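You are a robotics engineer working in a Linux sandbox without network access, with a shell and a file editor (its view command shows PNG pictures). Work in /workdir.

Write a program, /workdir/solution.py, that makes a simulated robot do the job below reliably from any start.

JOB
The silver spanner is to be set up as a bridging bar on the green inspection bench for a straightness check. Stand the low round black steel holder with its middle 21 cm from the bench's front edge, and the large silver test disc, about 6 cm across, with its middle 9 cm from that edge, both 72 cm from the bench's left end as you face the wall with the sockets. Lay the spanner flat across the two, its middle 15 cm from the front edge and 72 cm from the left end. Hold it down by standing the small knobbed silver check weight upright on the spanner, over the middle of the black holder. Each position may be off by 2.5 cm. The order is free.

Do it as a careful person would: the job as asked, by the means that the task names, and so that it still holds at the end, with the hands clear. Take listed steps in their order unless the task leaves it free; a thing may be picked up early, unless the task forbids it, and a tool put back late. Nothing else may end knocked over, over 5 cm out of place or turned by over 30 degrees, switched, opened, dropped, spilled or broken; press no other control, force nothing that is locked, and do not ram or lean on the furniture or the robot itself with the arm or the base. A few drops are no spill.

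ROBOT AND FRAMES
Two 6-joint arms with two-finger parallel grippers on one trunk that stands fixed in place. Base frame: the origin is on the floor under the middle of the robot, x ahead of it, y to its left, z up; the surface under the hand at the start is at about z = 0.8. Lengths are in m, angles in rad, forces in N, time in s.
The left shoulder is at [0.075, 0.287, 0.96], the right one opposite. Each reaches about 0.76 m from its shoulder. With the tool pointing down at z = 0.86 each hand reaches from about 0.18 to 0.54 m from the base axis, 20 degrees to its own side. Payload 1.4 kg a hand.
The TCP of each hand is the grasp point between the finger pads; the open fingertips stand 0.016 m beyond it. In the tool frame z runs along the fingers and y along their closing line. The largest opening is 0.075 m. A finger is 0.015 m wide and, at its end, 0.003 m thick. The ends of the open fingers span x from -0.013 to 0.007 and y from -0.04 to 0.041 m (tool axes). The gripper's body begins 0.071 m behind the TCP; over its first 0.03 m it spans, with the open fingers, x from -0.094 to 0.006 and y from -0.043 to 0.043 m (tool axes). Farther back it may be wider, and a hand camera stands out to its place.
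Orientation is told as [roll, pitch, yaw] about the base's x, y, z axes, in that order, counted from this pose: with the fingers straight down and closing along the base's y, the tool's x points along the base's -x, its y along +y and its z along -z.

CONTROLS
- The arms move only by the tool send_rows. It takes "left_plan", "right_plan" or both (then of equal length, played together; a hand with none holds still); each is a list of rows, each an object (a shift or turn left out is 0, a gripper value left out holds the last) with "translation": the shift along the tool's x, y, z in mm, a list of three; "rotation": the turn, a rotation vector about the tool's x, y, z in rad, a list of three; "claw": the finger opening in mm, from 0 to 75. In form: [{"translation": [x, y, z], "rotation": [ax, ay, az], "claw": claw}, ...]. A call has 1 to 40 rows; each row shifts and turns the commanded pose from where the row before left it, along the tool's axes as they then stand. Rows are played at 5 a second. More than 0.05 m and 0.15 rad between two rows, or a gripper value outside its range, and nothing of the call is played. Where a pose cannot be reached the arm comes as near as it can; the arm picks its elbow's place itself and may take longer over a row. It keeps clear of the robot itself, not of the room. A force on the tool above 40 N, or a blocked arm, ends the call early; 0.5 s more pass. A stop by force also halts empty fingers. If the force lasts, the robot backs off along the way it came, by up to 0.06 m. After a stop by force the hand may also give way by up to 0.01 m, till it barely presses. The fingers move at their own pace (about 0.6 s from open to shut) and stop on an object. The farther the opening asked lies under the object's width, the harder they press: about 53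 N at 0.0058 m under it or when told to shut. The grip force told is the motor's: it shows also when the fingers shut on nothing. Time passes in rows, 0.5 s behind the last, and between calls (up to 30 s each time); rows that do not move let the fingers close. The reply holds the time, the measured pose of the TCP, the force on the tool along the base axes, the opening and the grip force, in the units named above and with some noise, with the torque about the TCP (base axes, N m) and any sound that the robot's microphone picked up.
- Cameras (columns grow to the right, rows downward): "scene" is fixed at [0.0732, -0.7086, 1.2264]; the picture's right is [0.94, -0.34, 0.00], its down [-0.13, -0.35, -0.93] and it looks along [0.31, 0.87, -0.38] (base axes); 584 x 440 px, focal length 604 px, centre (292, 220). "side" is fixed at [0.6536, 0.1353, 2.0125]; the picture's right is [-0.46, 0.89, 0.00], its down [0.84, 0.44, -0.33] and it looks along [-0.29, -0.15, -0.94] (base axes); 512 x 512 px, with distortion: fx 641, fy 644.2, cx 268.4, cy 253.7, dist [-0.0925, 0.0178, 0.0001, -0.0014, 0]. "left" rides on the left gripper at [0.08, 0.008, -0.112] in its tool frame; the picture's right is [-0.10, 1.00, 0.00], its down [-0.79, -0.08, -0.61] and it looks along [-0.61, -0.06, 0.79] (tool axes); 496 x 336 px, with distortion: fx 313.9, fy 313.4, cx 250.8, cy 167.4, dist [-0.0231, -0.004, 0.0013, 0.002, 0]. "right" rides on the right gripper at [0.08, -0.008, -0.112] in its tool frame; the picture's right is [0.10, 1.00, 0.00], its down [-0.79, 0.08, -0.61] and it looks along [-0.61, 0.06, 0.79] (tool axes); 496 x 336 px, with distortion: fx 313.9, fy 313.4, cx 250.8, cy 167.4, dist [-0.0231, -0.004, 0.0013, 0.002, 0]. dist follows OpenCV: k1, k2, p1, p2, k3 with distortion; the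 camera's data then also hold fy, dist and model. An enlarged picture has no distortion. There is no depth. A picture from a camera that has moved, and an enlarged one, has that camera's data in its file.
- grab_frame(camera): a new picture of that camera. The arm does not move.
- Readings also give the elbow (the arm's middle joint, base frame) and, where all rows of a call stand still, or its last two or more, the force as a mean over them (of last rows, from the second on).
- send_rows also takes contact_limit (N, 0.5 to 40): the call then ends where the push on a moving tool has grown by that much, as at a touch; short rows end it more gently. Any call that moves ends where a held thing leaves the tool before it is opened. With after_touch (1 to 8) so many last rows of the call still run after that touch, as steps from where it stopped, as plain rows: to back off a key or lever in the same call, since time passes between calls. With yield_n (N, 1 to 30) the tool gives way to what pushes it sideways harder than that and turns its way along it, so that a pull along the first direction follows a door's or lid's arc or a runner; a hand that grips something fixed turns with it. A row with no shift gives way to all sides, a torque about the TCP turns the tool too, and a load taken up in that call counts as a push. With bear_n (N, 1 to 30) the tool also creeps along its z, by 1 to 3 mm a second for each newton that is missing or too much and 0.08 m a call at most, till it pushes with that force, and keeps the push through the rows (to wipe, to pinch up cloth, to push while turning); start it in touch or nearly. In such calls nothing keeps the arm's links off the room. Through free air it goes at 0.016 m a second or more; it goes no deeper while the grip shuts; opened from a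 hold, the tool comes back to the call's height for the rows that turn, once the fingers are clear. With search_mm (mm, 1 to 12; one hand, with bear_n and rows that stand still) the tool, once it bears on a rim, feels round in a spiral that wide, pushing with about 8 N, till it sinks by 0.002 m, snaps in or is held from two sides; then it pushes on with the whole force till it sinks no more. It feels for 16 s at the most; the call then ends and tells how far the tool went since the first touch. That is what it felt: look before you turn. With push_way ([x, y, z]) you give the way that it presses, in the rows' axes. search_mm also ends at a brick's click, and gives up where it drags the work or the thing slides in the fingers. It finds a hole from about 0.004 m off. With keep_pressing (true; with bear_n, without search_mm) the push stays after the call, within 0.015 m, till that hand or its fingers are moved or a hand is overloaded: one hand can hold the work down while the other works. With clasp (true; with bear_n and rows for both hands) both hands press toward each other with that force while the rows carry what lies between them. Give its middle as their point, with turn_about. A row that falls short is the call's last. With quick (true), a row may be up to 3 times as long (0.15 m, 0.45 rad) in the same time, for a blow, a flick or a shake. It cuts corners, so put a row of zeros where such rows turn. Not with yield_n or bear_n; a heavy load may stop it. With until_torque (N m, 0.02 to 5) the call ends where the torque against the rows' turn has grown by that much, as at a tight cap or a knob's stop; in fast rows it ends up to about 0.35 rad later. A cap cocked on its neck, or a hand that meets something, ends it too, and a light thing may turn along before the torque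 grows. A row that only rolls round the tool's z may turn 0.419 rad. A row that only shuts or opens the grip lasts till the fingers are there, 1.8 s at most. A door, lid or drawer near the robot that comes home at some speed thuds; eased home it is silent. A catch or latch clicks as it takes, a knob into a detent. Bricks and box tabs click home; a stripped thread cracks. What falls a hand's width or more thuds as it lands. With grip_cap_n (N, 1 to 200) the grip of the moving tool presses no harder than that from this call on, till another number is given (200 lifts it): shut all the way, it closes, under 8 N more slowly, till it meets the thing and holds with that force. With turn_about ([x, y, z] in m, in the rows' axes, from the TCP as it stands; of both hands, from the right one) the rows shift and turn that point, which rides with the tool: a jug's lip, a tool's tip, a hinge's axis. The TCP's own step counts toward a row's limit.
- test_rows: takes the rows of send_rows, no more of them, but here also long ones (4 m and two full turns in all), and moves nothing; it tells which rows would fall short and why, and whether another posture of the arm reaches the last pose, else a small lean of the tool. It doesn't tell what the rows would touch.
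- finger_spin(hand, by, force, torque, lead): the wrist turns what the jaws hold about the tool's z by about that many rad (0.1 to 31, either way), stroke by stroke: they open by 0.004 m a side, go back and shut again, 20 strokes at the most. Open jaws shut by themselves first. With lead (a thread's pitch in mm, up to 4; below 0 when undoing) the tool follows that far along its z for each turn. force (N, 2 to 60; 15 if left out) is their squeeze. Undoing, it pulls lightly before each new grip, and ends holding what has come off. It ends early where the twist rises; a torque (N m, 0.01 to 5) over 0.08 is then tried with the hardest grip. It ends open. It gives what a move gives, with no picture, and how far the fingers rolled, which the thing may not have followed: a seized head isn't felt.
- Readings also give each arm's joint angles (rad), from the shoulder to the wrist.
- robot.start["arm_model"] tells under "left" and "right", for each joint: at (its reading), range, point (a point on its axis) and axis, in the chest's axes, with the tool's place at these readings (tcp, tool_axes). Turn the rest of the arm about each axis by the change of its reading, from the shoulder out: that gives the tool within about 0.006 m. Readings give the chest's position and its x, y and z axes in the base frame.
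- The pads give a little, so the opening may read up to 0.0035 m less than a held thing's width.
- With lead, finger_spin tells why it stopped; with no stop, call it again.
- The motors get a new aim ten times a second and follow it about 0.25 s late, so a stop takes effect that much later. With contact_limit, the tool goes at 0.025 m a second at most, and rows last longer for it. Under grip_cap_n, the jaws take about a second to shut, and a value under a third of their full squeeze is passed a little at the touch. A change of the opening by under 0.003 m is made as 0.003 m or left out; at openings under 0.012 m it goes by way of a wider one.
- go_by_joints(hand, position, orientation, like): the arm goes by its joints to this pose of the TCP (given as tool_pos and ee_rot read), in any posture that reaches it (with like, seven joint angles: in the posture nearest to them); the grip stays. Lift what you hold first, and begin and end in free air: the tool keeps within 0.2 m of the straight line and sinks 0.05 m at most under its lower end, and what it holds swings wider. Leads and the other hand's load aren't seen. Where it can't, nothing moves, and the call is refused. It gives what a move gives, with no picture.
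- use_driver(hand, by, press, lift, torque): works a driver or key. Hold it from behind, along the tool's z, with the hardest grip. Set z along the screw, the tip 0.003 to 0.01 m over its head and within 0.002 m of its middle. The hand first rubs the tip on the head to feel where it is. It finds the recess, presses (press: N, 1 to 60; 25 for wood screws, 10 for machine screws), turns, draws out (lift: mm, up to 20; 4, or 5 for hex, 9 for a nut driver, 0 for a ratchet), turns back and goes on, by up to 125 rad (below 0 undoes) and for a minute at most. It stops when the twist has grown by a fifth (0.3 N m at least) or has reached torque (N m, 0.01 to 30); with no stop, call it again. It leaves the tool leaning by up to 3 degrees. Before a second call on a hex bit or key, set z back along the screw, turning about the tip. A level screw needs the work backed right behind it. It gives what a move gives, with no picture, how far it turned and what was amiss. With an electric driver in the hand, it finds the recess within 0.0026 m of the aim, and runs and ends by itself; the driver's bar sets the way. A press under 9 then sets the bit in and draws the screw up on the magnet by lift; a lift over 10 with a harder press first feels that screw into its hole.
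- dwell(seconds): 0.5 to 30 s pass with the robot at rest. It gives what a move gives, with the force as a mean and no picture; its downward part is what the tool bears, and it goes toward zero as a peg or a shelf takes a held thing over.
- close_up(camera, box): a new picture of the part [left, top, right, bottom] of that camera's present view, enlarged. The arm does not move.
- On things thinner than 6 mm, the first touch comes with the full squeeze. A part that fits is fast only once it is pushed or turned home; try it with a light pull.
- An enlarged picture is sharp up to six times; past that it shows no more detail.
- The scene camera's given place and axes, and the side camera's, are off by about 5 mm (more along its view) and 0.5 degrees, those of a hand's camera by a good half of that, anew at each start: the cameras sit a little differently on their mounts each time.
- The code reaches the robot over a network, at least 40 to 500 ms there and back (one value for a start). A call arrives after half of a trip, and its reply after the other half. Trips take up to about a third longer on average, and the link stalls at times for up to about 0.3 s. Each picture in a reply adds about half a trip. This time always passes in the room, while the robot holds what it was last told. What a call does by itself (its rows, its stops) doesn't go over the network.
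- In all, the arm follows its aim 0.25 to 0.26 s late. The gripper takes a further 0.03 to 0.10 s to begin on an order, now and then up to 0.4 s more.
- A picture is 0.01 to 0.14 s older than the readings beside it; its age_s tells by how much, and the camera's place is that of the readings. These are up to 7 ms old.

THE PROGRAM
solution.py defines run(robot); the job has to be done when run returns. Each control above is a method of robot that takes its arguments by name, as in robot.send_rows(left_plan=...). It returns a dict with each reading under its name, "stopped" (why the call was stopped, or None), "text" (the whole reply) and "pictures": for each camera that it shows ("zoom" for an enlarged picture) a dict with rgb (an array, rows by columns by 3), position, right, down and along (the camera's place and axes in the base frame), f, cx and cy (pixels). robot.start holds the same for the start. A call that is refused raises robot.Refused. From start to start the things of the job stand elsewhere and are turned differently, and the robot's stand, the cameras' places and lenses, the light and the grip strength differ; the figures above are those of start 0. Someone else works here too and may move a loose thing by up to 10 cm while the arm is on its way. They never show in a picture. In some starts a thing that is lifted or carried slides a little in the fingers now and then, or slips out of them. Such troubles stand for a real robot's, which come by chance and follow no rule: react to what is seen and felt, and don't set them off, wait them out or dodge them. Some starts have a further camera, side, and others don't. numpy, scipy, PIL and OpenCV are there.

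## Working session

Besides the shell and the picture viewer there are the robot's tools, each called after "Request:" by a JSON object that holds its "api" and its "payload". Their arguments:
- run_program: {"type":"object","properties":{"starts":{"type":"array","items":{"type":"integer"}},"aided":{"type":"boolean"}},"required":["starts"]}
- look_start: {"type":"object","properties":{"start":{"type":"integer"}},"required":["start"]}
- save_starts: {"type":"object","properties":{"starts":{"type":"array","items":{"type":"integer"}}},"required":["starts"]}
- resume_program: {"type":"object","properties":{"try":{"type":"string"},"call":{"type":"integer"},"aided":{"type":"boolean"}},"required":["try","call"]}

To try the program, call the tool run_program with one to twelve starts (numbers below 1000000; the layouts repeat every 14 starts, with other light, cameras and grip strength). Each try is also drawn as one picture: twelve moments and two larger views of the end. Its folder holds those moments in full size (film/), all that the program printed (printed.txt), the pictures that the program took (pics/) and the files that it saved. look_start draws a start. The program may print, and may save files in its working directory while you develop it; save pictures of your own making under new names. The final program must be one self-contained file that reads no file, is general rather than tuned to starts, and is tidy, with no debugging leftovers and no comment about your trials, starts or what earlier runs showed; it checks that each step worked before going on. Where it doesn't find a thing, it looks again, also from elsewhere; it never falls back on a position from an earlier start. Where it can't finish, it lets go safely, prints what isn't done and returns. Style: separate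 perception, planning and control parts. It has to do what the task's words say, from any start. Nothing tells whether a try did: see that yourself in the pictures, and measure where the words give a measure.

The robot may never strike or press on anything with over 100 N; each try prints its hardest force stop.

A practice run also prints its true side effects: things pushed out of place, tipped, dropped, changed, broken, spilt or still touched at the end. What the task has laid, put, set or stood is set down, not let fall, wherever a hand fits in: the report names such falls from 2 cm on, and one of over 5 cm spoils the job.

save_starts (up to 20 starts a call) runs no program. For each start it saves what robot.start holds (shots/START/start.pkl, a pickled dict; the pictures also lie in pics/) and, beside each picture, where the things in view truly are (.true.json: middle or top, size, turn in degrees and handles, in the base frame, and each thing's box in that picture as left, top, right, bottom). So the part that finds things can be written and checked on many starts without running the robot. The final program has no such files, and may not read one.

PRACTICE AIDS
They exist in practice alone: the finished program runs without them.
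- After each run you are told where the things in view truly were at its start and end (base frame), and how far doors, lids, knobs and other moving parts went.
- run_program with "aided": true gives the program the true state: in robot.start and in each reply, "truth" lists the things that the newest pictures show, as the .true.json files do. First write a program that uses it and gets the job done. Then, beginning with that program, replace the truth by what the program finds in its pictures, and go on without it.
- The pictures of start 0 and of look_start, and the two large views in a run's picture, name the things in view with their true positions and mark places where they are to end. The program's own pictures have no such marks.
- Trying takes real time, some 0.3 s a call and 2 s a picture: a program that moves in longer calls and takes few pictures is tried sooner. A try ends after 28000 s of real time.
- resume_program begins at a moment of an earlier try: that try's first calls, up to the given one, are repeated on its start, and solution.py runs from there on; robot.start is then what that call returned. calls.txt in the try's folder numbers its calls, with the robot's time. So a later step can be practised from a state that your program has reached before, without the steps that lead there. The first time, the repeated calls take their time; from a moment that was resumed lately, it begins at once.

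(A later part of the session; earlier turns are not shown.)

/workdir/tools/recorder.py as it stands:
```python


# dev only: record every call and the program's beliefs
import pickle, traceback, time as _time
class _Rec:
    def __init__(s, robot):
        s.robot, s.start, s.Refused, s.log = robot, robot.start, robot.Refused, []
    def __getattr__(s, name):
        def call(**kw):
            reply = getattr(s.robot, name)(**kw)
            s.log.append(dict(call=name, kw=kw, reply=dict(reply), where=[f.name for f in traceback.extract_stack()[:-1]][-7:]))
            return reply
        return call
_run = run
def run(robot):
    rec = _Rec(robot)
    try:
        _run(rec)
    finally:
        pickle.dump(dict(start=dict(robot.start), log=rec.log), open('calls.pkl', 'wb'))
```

```bash
cd /workdir && cat build.sh && wc -l src/* tools/* && cat src/00_head.py src/10_geometry.py src/20_views.py
```

```text
#!/bin/sh
cd /workdir
if [ "$1" = dev ]; then cat src/[0-9]*.py tools/recorder.py > solution.py; else cat src/[0-9]*.py > solution.py; fi
python3 -c "import ast;ast.parse(open('solution.py').read())" && wc -l solution.py
     25 src/00_head.py
    184 src/10_geometry.py
    148 src/20_views.py
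    190 src/25_map.py
    114 src/30_bench.py
    209 src/35_things.py
    158 src/40_scene.py
    310 src/50_planning.py
    105 src/60_control.py
    146 src/70_job.py
     15 tools/calls.py
     43 tools/dev.py
     74 tools/exp_head.py
     25 tools/geo.py
     15 tools/joints.py
     38 tools/kin.py
  12608 tools/map.npz
     13 tools/mont.py
     20 tools/recorder.py
     13 tools/summ.py
     67 tools/tex.py
  14520 total
"""Set up a spanner as a bridging bar on the inspection bench.

The hands' cameras survey the bench. The scratches on its top tie the pictures
together, which calibrates both arms and gives a map. The bench's front edge and
left end fix the places of the holder, the disc, the spanner and the weight.
Each thing is measured again from close by, taken, carried low, set down and
checked.

Parts, in this order: geometry, perception, planning, control, the job.
Lengths are in m and angles in rad.
"""
import itertools
from dataclasses import dataclass, field

import cv2
import numpy as np
from scipy import ndimage, optimize
from scipy.spatial.transform import Rotation

BENCH_Z = 0.8
UP = np.array([0.0, 0.0, 1.0])
HANDS = ("left", "right")
FULL_OPENING = 0.075


# ----------------------------------------------------------------------------
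# Geometry
# ----------------------------------------------------------------------------

FINGERS_DOWN = np.diag([-1.0, 1.0, -1.0])
MOVING_JOINTS = [0, 1, 3, 4, 5, 6]


def rotation(vector):
    return cv2.Rodrigues(np.asarray(vector, float))[0]


def rotation_vector(matrix):
    sine = 0.5 * np.array([matrix[2, 1] - matrix[1, 2], matrix[0, 2] - matrix[2, 0],
                           matrix[1, 0] - matrix[0, 1]])
    size = np.linalg.norm(sine)
    angle = np.arctan2(size, 0.5 * (np.trace(matrix) - 1))
    if angle > 3.0:
        return Rotation.from_matrix(matrix).as_rotvec()
    return sine * (angle / size) if size > 1e-12 else sine


def nearest_rotation(columns):
    return Rotation.from_matrix(np.array(columns, float).T).as_matrix()


def tool_axes(yaw, lean):
    """Tool axes with a level closing line; lean swings the fingers from down to ahead."""
    return rotation([0, 0, yaw]) @ rotation([0, -lean, 0]) @ FINGERS_DOWN


def heading(yaw):
    return np.array([np.cos(yaw), np.sin(yaw), 0.0])


def wrapped(angle):
    return (angle + np.pi) % (2 * np.pi) - np.pi


class Pose:
    """A place p and axes R (columns). A twist is a shift and a turn about p, in the outer axes."""

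    def __init__(self, p, R=None):
        self.p = np.array(p, float)
        self.R = np.eye(3) if R is None else R

    def __matmul__(self, inner):
        return Pose(self.p + self.R @ inner.p, self.R @ inner.R)

    def inverse(self):
        return Pose(-self.R.T @ self.p, self.R.T)

    def apply(self, points):
        return np.asarray(points) @ self.R.T + self.p

    def local(self, points):
        return (np.asarray(points) - self.p) @ self.R

    def shifted(self, shift):
        return Pose(self.p + shift, self.R)

    def twisted(self, twist):
        return Pose(self.p + twist[:3], rotation(twist[3:]) @ self.R)

    def twist_to(self, other):
        return np.concatenate([other.p - self.p, rotation_vector(other.R @ self.R.T)])

    def toward(self, other, share):
        return self.twisted(share * self.twist_to(other))

    @property
    def yaw(self):
        return np.arctan2(self.R[1, 0], self.R[0, 0])

    @property
    def tilt(self):
        return np.arccos(np.clip(self.R[2, 2], -1, 1))


def level_pose(place, yaw=0.0):
    return Pose(place, rotation([0, 0, yaw]))


def level_distance(a, b):
    return np.linalg.norm((np.asarray(a) - b)[..., :2], axis=-1)


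class ArmModel:
    """An arm's kinematics, and a linear model of how its true tool pose differs from the read one.

    The model's terms are joint offsets, sag of the three pitch joints, an offset
    of the tool and an offset of the arm's base.
    """

    TERM_SPREAD = np.concatenate([np.full(6, 0.03), [0.02, 0.03, 0.05], np.full(3, 0.005), np.full(3, 0.06),
                                  np.full(3, 0.012), np.full(3, 0.01)])

    def __init__(self, start, hand):
        given = start["arm_model"][hand]
        chest = Pose(start["chest position"], nearest_rotation(start["chest axes"]))
        self.home = np.array(given["at"])[MOVING_JOINTS]
        self.limits = np.array(given["range"])[MOVING_JOINTS].T
        self.points = chest.apply(np.array(given["point"])[MOVING_JOINTS])
        axes = np.array(given["axis"])[MOVING_JOINTS] @ chest.R.T
        self.axes = axes / np.linalg.norm(axes, axis=1, keepdims=True)
        self.tool = chest @ Pose(given["tcp"], nearest_rotation(given["tool_axes"]))
        self.terms = np.zeros(len(self.TERM_SPREAD))
        self.residue = np.zeros(6)

    def chain(self, joints):
        """The read tool pose, the joints' places and the Jacobian."""
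        link = Pose(np.zeros(3))
        points, axes = np.empty((6, 3)), np.empty((6, 3))
        for i in range(6):
            points[i], axes[i] = link.p + link.R @ self.points[i], link.R @ self.axes[i]
            turn = rotation(self.axes[i] * (joints[i] - self.home[i]))
            link = link @ Pose(self.points[i] - turn @ self.points[i], turn)
        tool = link @ self.tool
        return tool, points, np.vstack([np.cross(axes, tool.p - points).T, axes.T])

    @staticmethod
    def _basis(tool, points, jacobian):
        basis = np.zeros((6, len(ArmModel.TERM_SPREAD)))
        basis[:, :6] = jacobian
        basis[:, 6:9] = jacobian[:, 1:4] * jacobian[2, 1:4]
        basis[:3, 9:12] = basis[3:, 12:15] = tool.R
        basis[:3, 15:18] = basis[3:, 18:21] = np.eye(3)
        basis[:3, 18:21] = np.cross(np.eye(3), tool.p - points[1]).T
        return basis

    def error_basis(self, joints):
        """The tool's twist for a unit of each term."""
        return self._basis(*self.chain(joints))

    def error(self, joints):
        return self.error_basis(joints) @ self.terms + self.residue

    def read_pose(self, joints):
        return self.chain(joints)[0]

    def true_pose(self, joints):
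        return self.read_pose(joints).twisted(self.error(joints))

    def solve(self, pose, seed, margin=0.04, as_read=False):
        """The joint angles near seed that truly put the tool at pose, or None."""
        joints = np.array(seed, float)
        weights = np.array([1, 1, 1, 0.2, 0.2, 0.2])
        before = np.inf
        for step in range(40):
            tool, points, jacobian = self.chain(joints)
            if not as_read:
                tool = tool.twisted(self._basis(tool, points, jacobian) @ self.terms + self.residue)
            miss = weights * tool.twist_to(pose)
            size = np.linalg.norm(miss)
            if size < 1e-4:
                return joints
            if step > 6 and size > 0.97 * before:
                break
            before = size
            jacobian = weights[:, None] * jacobian
            change = np.linalg.solve(jacobian.T @ jacobian + 2e-5 * np.eye(6), jacobian.T @ miss)
            joints = joints + change * min(1.0, 0.5 / np.abs(change).max())
            joints = np.clip(joints, self.limits[0] + margin, self.limits[1] - margin)
        return None

    def azimuth(self, point):
        """The direction of a point from the arm's upright axis."""
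        return np.arctan2(point[1] - self.points[0, 1], point[0] - self.points[0, 0])


def finger_corners(opening, side):
    """Corners of a convex body round one finger, in the tool frame; side is 1 or -1."""
    inner = opening / 2
    return np.array([[x, side * (inner + out), z]
                     for z, xs, outs in ((0.016, (-0.007, 0.007), (0.0, 0.003)),
                                         (-0.071, (-0.094, 0.007), (0.0, 0.024)))
                     for x in xs for out in outs])


def body_corners(opening):
    half = max(0.043, opening / 2 + 0.024)
    return np.array(list(itertools.product((-0.094, 0.017), (-half, half), (-0.069, -0.101))))


# ----------------------------------------------------------------------------
# Perception: pictures
# ----------------------------------------------------------------------------

def blurred(image, sigma):
    return cv2.GaussianBlur(image, (0, 0), sigma)


def masked_blur(image, mask, sigma):
    return blurred(image * mask, sigma) / (blurred(mask, sigma) + 1e-5)


def shrunk(mask, pixels):
    return cv2.erode(mask.astype(np.uint8), np.ones((2 * pixels + 1,) * 2, np.uint8)) > 0


def framed(shape, margin):
    return np.pad(np.ones((shape[0] - 2 * margin, shape[1] - 2 * margin), bool), margin)


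def sample(image, pixels):
    """Bilinear samples at pixels [..., 2]; 0 outside the image."""
    flat = pixels.reshape(-1, 2).astype(np.float32)
    count, width = len(flat), 1024
    flat = np.vstack([flat, np.zeros((-count % width, 2), np.float32)])
    values = cv2.remap(image, flat.reshape(-1, width, 2), None, cv2.INTER_LINEAR)
    return values.reshape((-1,) + image.shape[2:])[:count].reshape(pixels.shape[:-1] + image.shape[2:])


class HandCamera:
    """Where a hand's camera sits on its tool, and what grey looks like to it."""

    def __init__(self, start, hand):
        picture = start["pictures"][hand]
        eye = Pose(picture["position"], nearest_rotation([picture[axis] for axis in ("right", "down", "along")]))
        self.mount = reported_pose(start, hand).inverse() @ eye
        self.grey = np.ones(3, np.float32)


def reported_pose(reply, hand):
    turn = Rotation.from_euler("xyz", reply[hand + "_ee_rot"]).as_matrix()
    return Pose(reply[hand + "_tool_pos"], turn @ FINGERS_DOWN)


def reported_joints(reply, hand):
    return np.array(reply[hand + "_joint angles"])[MOVING_JOINTS]


class View:
    """A hand camera's picture without distortion, and the pose of the tool that took it."""

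    def __init__(self, picture, hand, camera, arm, reply):
        self.hand, self.camera, self.arm = hand, camera, arm
        self.K = np.array([[picture["f"], 0, picture["cx"] - 0.5],
                           [0, picture.get("fy", picture["f"]), picture["cy"] - 0.5], [0, 0, 1.0]])
        self.rgb = np.ascontiguousarray(picture["rgb"], np.uint8)
        self.inside = np.ones(self.rgb.shape[:2], bool)
        if "dist" in picture:
            maps = cv2.initUndistortRectifyMap(self.K, np.array(picture["dist"], float), None, self.K,
                                               self.rgb.shape[1::-1], cv2.CV_32FC1)
            self.inside = cv2.remap(self.inside.astype(np.uint8), *maps, cv2.INTER_NEAREST) > 0
            self.rgb = cv2.remap(self.rgb, *maps, cv2.INTER_CUBIC, borderMode=cv2.BORDER_REPLICATE)
        self.read = reported_pose(reply, hand)
        self.basis = arm.error_basis(reported_joints(reply, hand))
        self.opening = reply[hand + "_width"]
        self.residue = np.zeros(6)

    @property
    def tool(self):
        return self.read.twisted(self.basis @ self.arm.terms + self.residue)

    @property
    def eye(self):
        return self.tool @ self.camera.mount

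    def project(self, points, eye=None):
        seen = (eye or self.eye).local(points) @ self.K.T
        return seen[..., :2] / np.maximum(seen[..., 2:], 1e-3)

    def on_plane(self, pixels, z=BENCH_Z):
        eye = self.eye
        rays = np.concatenate([pixels, np.ones(pixels.shape[:-1] + (1,))], -1) @ (eye.R @ np.linalg.inv(self.K)).T
        return eye.p + rays * (z - eye.p[2]) / np.minimum(rays[..., 2:], -1e-3)

    def outline_mask(self, bodies, eye):
        """The pixels covered by convex bodies, each given by its corners."""
        mask = np.zeros(self.rgb.shape[:2], np.uint8)
        for corners in bodies:
            pixels = np.clip(self.project(corners, eye), -5000, 5000)
            cv2.fillConvexPoly(mask, cv2.convexHull(np.round(pixels).astype(np.int32)), 1)
        return mask > 0

    def gripper_mask(self):
        bodies = [finger_corners(self.opening, 1), finger_corners(self.opening, -1), body_corners(self.opening)]
        return self.outline_mask(bodies, self.camera.mount)

    def clear(self, margin=3):
        """The pixels that show the room and not the gripper."""
        return shrunk(self.inside & ~self.gripper_mask(), margin)

    def colours(self, sigma=0.8):
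        """Log brightness, greenness and redness (both 0 for grey things) of each pixel."""
        logs = np.log(blurred(self.rgb.astype(np.float32), sigma) / self.camera.grey + 6)
        return logs.mean(2), logs[..., 1] - 0.5 * (logs[..., 0] + logs[..., 2]), logs[..., 0] - logs[..., 2]

    def bench_mask(self):
        """The pixels with the muted green of the bench."""
        brightness, greenness, _ = self.colours(1.2)
        return (greenness > 0.085) & (greenness < 0.42) & (brightness > 3.5)


def fingertip_pixel(green, expected):
    """The top of the finger's outline near the expected pixel, in a picture of greenness."""
    half, scale = 32, 4
    u, v = np.round(expected).astype(int)
    window = blurred(green, 0.6)[v - half:v + half, u - half:u + half]
    window = cv2.resize(window, None, fx=scale, fy=scale, interpolation=cv2.INTER_CUBIC)
    labels, _ = ndimage.label(window < 0.5 * np.median(window[:half * scale]))
    at_foot = labels[-1][labels[-1] > 0]
    if not len(at_foot):
        return None
    rows, columns = np.nonzero(labels == np.bincount(at_foot).argmax())
    if rows.min() == 0:
        return None
    top = np.array([columns[rows < rows.min() + 2 * scale].mean() + 0.5, rows.min()])
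    return top / scale - 0.5 + [u - half, v - half]


def calibrate_camera(camera, views):
    """Find the camera's colour cast, and its true place on the tool, from the open fingers."""
    view = views[0]
    stack = np.array([each.rgb for each in views], np.float32)
    grey = np.median(stack.mean(0)[shrunk(view.gripper_mask(), 14)], axis=0)
    camera.grey = (grey / grey.mean()).astype(np.float32)
    stack /= camera.grey
    green = np.percentile(stack[..., 1] - 0.5 * (stack[..., 0] + stack[..., 2]), (50, 65, 80), axis=0).mean(0)
    tips = np.array([[0.006, side * (FULL_OPENING / 2 + 0.0019), 0.0156] for side in (-1, 1)])
    seen = [fingertip_pixel(green.astype(np.float32), pixel) for pixel in view.project(tips, camera.mount)]
    if any(pixel is None for pixel in seen):
        return False
    fit = optimize.least_squares(lambda shift: (view.project(tips, camera.mount.shifted(shift)) - seen).ravel(),
                                 np.zeros(3), x_scale=0.001)
    if np.abs(fit.fun).max() > 3 or np.linalg.norm(fit.x) > 0.016:
        return False
    camera.mount = camera.mount.shifted(fit.x)
    return True
```

```bash
cd /workdir && cat src/25_map.py src/30_bench.py
```

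```text
# ----------------------------------------------------------------------------
# Perception: a map of the bench's scratches calibrates the arms
# ----------------------------------------------------------------------------

class Sheet:
    """The fine texture of the bench top on a level grid of 1 mm; cell (i, j) lies at origin + (i, j) mm."""

    PATCH = 22

    def __init__(self, origin, texture, weight):
        self.origin, self.texture, self.weight = np.array(origin, int), texture, weight
        self._corners = None

    @classmethod
    def of(cls, view, hidden=None, reach=0.52):
        usable = view.clear() & shrunk(view.bench_mask(), 3)
        if hidden is not None:
            usable &= ~hidden
        eye = view.eye
        spots = view.on_plane(np.argwhere(usable[::6, ::6])[:, ::-1] * 6.0)
        spots = spots[np.linalg.norm(spots - eye.p, axis=1) < reach]
        if len(spots) < 20:
            return cls((0, 0), np.zeros((8, 8), np.float32), np.zeros((8, 8), np.float32))
        origin = np.floor(spots[:, :2].min(0) * 1000) - 5
        rows, columns = (spots[:, :2].max(0) * 1000 - origin + 5).astype(int)
        corner = np.array([origin[0] / 1000, origin[1] / 1000, BENCH_Z]) - eye.p
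        warp = view.K @ eye.R.T @ np.column_stack([[0, 0.001, 0], [0.001, 0, 0], corner])
        finest = view.K[0, 0] * 0.001 / np.median(np.linalg.norm(spots - eye.p, axis=1))
        source = np.dstack([view.colours(max(0.3, 0.35 * finest))[0], usable.astype(np.float32)])
        flat = cv2.warpPerspective(source, warp, (int(columns), int(rows)),
                                   flags=cv2.INTER_LINEAR | cv2.WARP_INVERSE_MAP)
        xs, ys = corner[0] + 0.001 * np.arange(rows)[:, None], corner[1] + 0.001 * np.arange(columns)
        distance = np.sqrt(xs ** 2 + ys ** 2 + corner[2] ** 2)
        mask = ((flat[..., 1] > 0.99) & (distance < reach)).astype(np.float32)
        texture = masked_blur(flat[..., 0], mask, 1.0) - masked_blur(flat[..., 0], mask, 3.0)
        weight = mask * (0.3 / np.maximum(distance, 0.25)) ** 3
        return cls(origin, np.clip(texture, -0.025, 0.025) * mask, weight.astype(np.float32))

    @classmethod
    def mosaic(cls, sheets):
        sheets = [sheet for sheet in sheets if sheet.weight.any()]
        origin = np.min([sheet.origin for sheet in sheets], 0)
        size = np.max([sheet.origin + sheet.texture.shape for sheet in sheets], 0) - origin
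        texture, weight = np.zeros(size, np.float32), np.zeros(size, np.float32)
        for sheet in sheets:
            (i, j), (rows, columns) = sheet.origin - origin, sheet.texture.shape
            texture[i:i + rows, j:j + columns] += sheet.texture * sheet.weight
            weight[i:i + rows, j:j + columns] += sheet.weight
        return cls(origin, texture / (weight + 1e-6), weight)

    def window(self, image, centre, half):
        low = centre - self.origin - half
        high = low + 2 * half + 1
        start, end = np.maximum(low, 0), np.minimum(high, image.shape)
        out = np.zeros((2 * half + 1,) * 2, np.float32)
        if (end > start).all():
            out[start[0] - low[0]:end[0] - low[0], start[1] - low[1]:end[1] - low[1]] = \
                image[start[0]:end[0], start[1]:end[1]]
        return out

    def covers(self, cell):
        i, j = cell - self.origin
        return 0 <= i < self.weight.shape[0] and 0 <= j < self.weight.shape[1] and self.weight[i, j] > 0

    def corners(self):
        """Well spread cells round which the texture fixes both directions."""
        if self._corners is None:
            allowed = cv2.blur((self.weight > 0).astype(np.float32), (2 * self.PATCH,) * 2,
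                               borderType=cv2.BORDER_CONSTANT) > 0.65
            found = cv2.goodFeaturesToTrack(blurred(self.texture, 0.8), 90, 0.01, 20,
                                            mask=allowed.astype(np.uint8), blockSize=self.PATCH + 8)
            self._corners = [] if found is None else list(found[:, 0, ::-1].astype(int) + self.origin)
        return self._corners

    def match(self, other, radius):
        """Places here and in the other sheet (m) that show the same scratches, and their weights."""
        here, there, weights = [], [], []
        for cell in self.corners():
            if not other.covers(cell):
                continue
            patch = self.window(self.texture, cell, self.PATCH)
            area = other.window(other.texture, cell, self.PATCH + radius)
            scores = cv2.matchTemplate(area, patch, cv2.TM_CCORR_NORMED)
            i, j = np.unravel_index(scores.argmax(), scores.shape)
            if scores[i, j] < 0.38 or min(i, j) < 1 or max(i, j) >= 2 * radius:
                continue
            s = scores[i - 1:i + 2, j - 1:j + 2].astype(float)
            mixed = (s[0, 2] + s[2, 0] - s[0, 0] - s[2, 2]) / 4
            curve = np.array([[2 * s[1, 1] - s[0, 1] - s[2, 1], mixed], [mixed, 2 * s[1, 1] - s[1, 0] - s[1, 2]]])
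            if np.linalg.eigvalsh(curve)[0] < 0.012:
                continue
            peak = np.array([i, j]) - radius + np.linalg.solve(curve, [s[2, 1] - s[0, 1], s[1, 2] - s[1, 0]]) / 2
            here.append(cell)
            there.append(cell + peak)
            weights.append(np.linalg.cholesky(curve).T * 3000 / np.sqrt(1.15 - s[1, 1]))
        if len(here) < 5:
            return None
        here, there = np.array(here, float), np.array(there)
        _, agreeing = cv2.estimateAffine2D(here, there, ransacReprojThreshold=1.2 + 0.07 * radius)
        if agreeing is None or agreeing.sum() < (7 if radius > 12 else 5):
            return None
        keep = agreeing[:, 0] > 0
        lift = lambda cells: np.column_stack([cells[keep] / 1000, np.full(keep.sum(), BENCH_Z)])
        return lift(here), lift(there), np.array(weights)[keep]


@dataclass
class Ties:
    """Pixels of a view that show the same spots as pixels of another view, or as places on the map."""
    view: View
    pixels: np.ndarray
    other: View
    targets: np.ndarray
    weights: np.ndarray


def spot_motion(view, spots):
    """How the spots where a view's rays meet the bench move with a twist of its tool."""
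    rays, arms = spots - view.eye.p, spots - view.tool.p
    along_bench = np.zeros((len(spots), 2, 3))
    along_bench[:, 0, 0] = along_bench[:, 1, 1] = 1
    along_bench[:, :, 2] = -rays[:, :2] / rays[:, 2:]
    return np.concatenate([along_bench, np.cross(arms[:, None], along_bench)], axis=2)


def adjust(views, all_ties, steps=5):
    """Fit the arms' error terms, and a small residue for each view, to the ties."""
    arms = list(dict.fromkeys(view.arm for view in views))
    count = len(ArmModel.TERM_SPREAD)
    first = count * len(arms)
    columns = {view: np.r_[count * arms.index(view.arm) + np.arange(count), first + 6 * k + np.arange(6)]
               for k, view in enumerate(views)}
    spreads = [ArmModel.TERM_SPREAD] * len(arms) + [np.repeat([0.0012, 0.005], 3)] * len(views)
    prior = np.diag(np.concatenate(spreads) ** -2.0)
    for view in views:
        where = columns[view][:count]
        prior[np.ix_(where, where)] += view.basis[:3].T @ view.basis[:3] / 0.015 ** 2
    for step in range(steps):
        state = np.concatenate([arm.terms for arm in arms] + [view.residue for view in views])
        normal, gradient = prior.copy(), prior @ state
        for ties in all_ties:
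            spots = ties.view.on_plane(ties.pixels)
            targets = ties.other.on_plane(ties.targets) if ties.other else ties.targets
            miss = np.einsum("nij,nj->ni", ties.weights, (spots - targets)[:, :2])
            trust = 1 / np.sqrt(1 + (miss ** 2).sum(1) / (4.0 * 3 ** (steps - 1 - step)))
            sides = [(ties.view, 1)] + ([(ties.other, -1)] if ties.other else [])
            rows = np.concatenate([sign * spot_motion(view, spots) @ np.hstack([view.basis, np.eye(6)])
                                   for view, sign in sides], axis=2)
            rows = (trust[:, None, None] * ties.weights @ rows).reshape(2 * len(spots), -1)
            where = np.concatenate([columns[view] for view, _ in sides])
            np.add.at(normal, np.ix_(where, where), rows.T @ rows)
            np.add.at(gradient, where, rows.T @ (trust[:, None] * miss).ravel())
        state = state - np.linalg.solve(normal, gradient)
        for k, arm in enumerate(arms):
            arm.terms = state[count * k:count * (k + 1)]
        for k, view in enumerate(views):
            view.residue = state[first + 6 * k:first + 6 * (k + 1)]


class BenchMap:
    """Built from the survey's views; later views are placed on it and keep the arms' models true."""

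    def __init__(self, views):
        for radius in (40, 30, 12, 5):
            sheets = [Sheet.of(view) for view in views]
            all_ties = []
            for (view, sheet), (other, other_sheet) in itertools.combinations(zip(views, sheets), 2):
                found = sheet.match(other_sheet, radius)
                if found:
                    all_ties.append(Ties(view, view.project(found[0]), other, other.project(found[1]), found[2]))
            adjust(views, all_ties)
        self.sheet = Sheet.mosaic([Sheet.of(view) for view in views])
        self.ties = {hand: [] for hand in HANDS}
        for view in views:
            self.ties[view.hand] += self._tie(view, 4)

    def _tie(self, view, radius, hidden=None):
        found = Sheet.of(view, hidden).match(self.sheet, radius)
        return [Ties(view, view.project(found[0]), None, found[1], found[2])] if found else []

    def place(self, view, hidden=None):
        """Refine the view's pose on the map; tells whether its scratches were recognised."""
        earlier, newest = self.ties[view.hand], []
        for radius in (20, 6):
            newest = self._tie(view, radius, hidden) or newest
            if newest:
                adjust([ties.view for ties in earlier + newest], earlier + newest, steps=3)
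        earlier += newest
        view.arm.residue = view.residue
        return bool(newest)


# ----------------------------------------------------------------------------
# Perception: the bench's edges and its clutter
# ----------------------------------------------------------------------------

def border_spots(view):
    """Spots at bench height where the bench's green ends, and the level directions out of the green."""
    green = cv2.morphologyEx(view.bench_mask().astype(np.uint8), cv2.MORPH_OPEN, np.ones((3, 3), np.uint8))
    green = ndimage.binary_fill_holes(green)
    pixels = np.argwhere(green & ~shrunk(green, 1) & view.clear(8) & framed(green.shape, 4))[::2, ::-1]
    soft = blurred(green.astype(np.float32), 3)
    slope = np.stack([cv2.Sobel(soft, -1, 1, 0), cv2.Sobel(soft, -1, 0, 1)], -1)[pixels[:, 1], pixels[:, 0]]
    slope /= np.linalg.norm(slope, axis=1, keepdims=True) + 1e-9
    spots = view.on_plane(pixels * 1.0)
    along = view.on_plane(pixels + slope @ [[0, 1], [-1, 0]]) - spots
    outward = np.cross(along, UP)
    outward *= -np.sign(np.sum(outward * (view.on_plane(pixels + slope) - spots), axis=1))[:, None]
    outward /= np.linalg.norm(outward, axis=1, keepdims=True) + 1e-12
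    near = np.linalg.norm(spots - view.eye.p, axis=1) < 0.6
    return spots[near], outward[near], np.tile(view.eye.p, (near.sum(), 1))


def find_edge(borders, green_spots, directions):
    """The bench's edge that faces in one of these directions: (direction, offset along it), or None.

    Seen from outside, the green ends at the foot of the top's side face, so that face's height is fitted too.
    """
    spots, outward, eyes = borders
    best = (0, None, None)
    for direction in directions:
        normal = heading(direction)
        offsets = np.sort(spots[outward @ normal > 0.9] @ normal)
        offsets = offsets[offsets > np.percentile(green_spots @ normal, 98.5) - 0.02]
        counts = np.searchsorted(offsets, offsets + 0.012) - np.arange(len(offsets))
        if len(counts) and counts.max() > best[0]:
            best = (counts.max(), direction, offsets[counts.argmax()] + 0.006)
    count, direction, offset = best
    if count < 60:
        return None
    near = (outward @ heading(direction) > 0.9) & (np.abs(spots @ heading(direction) - offset) < 0.03)
    spots, eyes = spots[near], eyes[near]

    def misses(values):
        normal = heading(values[0])
        slant = np.maximum((eyes - spots) @ normal, 0) / (eyes[:, 2] - BENCH_Z)
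        return np.r_[spots @ normal - slant * values[2] - values[1], 0.1 * (values[2] - 0.03)]

    fit = optimize.least_squares(misses, [direction, offset, 0.03], loss="cauchy", f_scale=0.002, x_scale=0.01)
    return fit.x[0], fit.x[1]


def find_bench_corner(views):
    """The bench's front left corner, with x from the front edge to the wall and y leftward; or None."""
    borders = [np.concatenate(part) for part in zip(*map(border_spots, views))]
    green_spots = []
    for view in views:
        spots = view.on_plane(np.argwhere(shrunk(view.bench_mask() & view.clear(), 4)[::8, ::8])[:, ::-1] * 8.0)
        green_spots.append(spots[np.linalg.norm(spots - view.eye.p, axis=1) < 0.6])
    green_spots = np.concatenate(green_spots)
    front = find_edge(borders, green_spots, np.pi + np.radians(np.arange(-30, 30.1)))
    if front is None:
        return None
    left = find_edge(borders, green_spots, [front[0] - np.pi / 2])
    if left is None:
        return None
    corner = np.linalg.solve([heading(front[0]), heading(left[0]), UP], [front[1], left[1], BENCH_Z])
    return Pose(corner, rotation([0, 0, front[0] - np.pi]))


class Relief:
    """How high the clutter may stand: a column is clear from where views see bare bench through it."""

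    CELL = 0.005
    ORIGIN = np.array([0.1, -0.75, BENCH_Z])
    SIZE = (160, 300, 56)

    def __init__(self, corner):
        cells = np.stack(np.meshgrid(*map(np.arange, self.SIZE[:2]), [0], indexing="ij"), -1)[:, :, 0]
        self.spots = self.ORIGIN + self.CELL * cells
        self.lowest_two = np.full((2,) + self.SIZE[:2], self.SIZE[2])
        on_bench = corner.local(self.spots)
        self.lowest_two[0, (on_bench[..., 0] < 0.015) | (on_bench[..., 1] > -0.015)] = 0
        self.heights = self.distances = None

    def carve(self, view):
        eye = view.eye
        bare = (shrunk(view.bench_mask(), 1) & view.clear()).astype(np.uint8)
        levels = np.full(self.SIZE[:2], self.SIZE[2])
        for level in reversed(range(min(self.SIZE[2], int((eye.p[2] - BENCH_Z - 0.02) / self.CELL)))):
            plane = np.column_stack([[0, self.CELL, 0], [self.CELL, 0, 0], self.ORIGIN + level * self.CELL * UP - eye.p])
            levels[cv2.warpPerspective(bare, view.K @ eye.R.T @ plane, self.SIZE[1::-1],
                                       flags=cv2.INTER_NEAREST | cv2.WARP_INVERSE_MAP) > 0] = level
        self.lowest_two = np.sort(np.concatenate([self.lowest_two, levels[None]]), axis=0)[:2]

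    def exempt(self, centres, radii):
        """Round patches where loose things lie are no clutter."""
        for centre, radius in zip(centres, radii):
            self.lowest_two[0, np.linalg.norm((self.spots - centre)[..., :2], axis=2) < radius + 0.004] = 0

    def update(self):
        levels = np.where(self.lowest_two[0] > 1, self.lowest_two[1], 0)
        self.heights = self.CELL * levels
        free = np.arange(self.SIZE[2]) >= levels[..., None]
        self.distances = self.CELL * ndimage.distance_transform_edt(free).astype(np.float32)

    def _cells(self, points):
        return np.moveaxis((points - self.ORIGIN) / self.CELL, -1, 0)

    def distance(self, points):
        return ndimage.map_coordinates(self.distances, self._cells(points), order=1, mode="nearest")

    def height(self, points):
        return ndimage.map_coordinates(self.heights, self._cells(points)[:2], order=0, mode="nearest")
```

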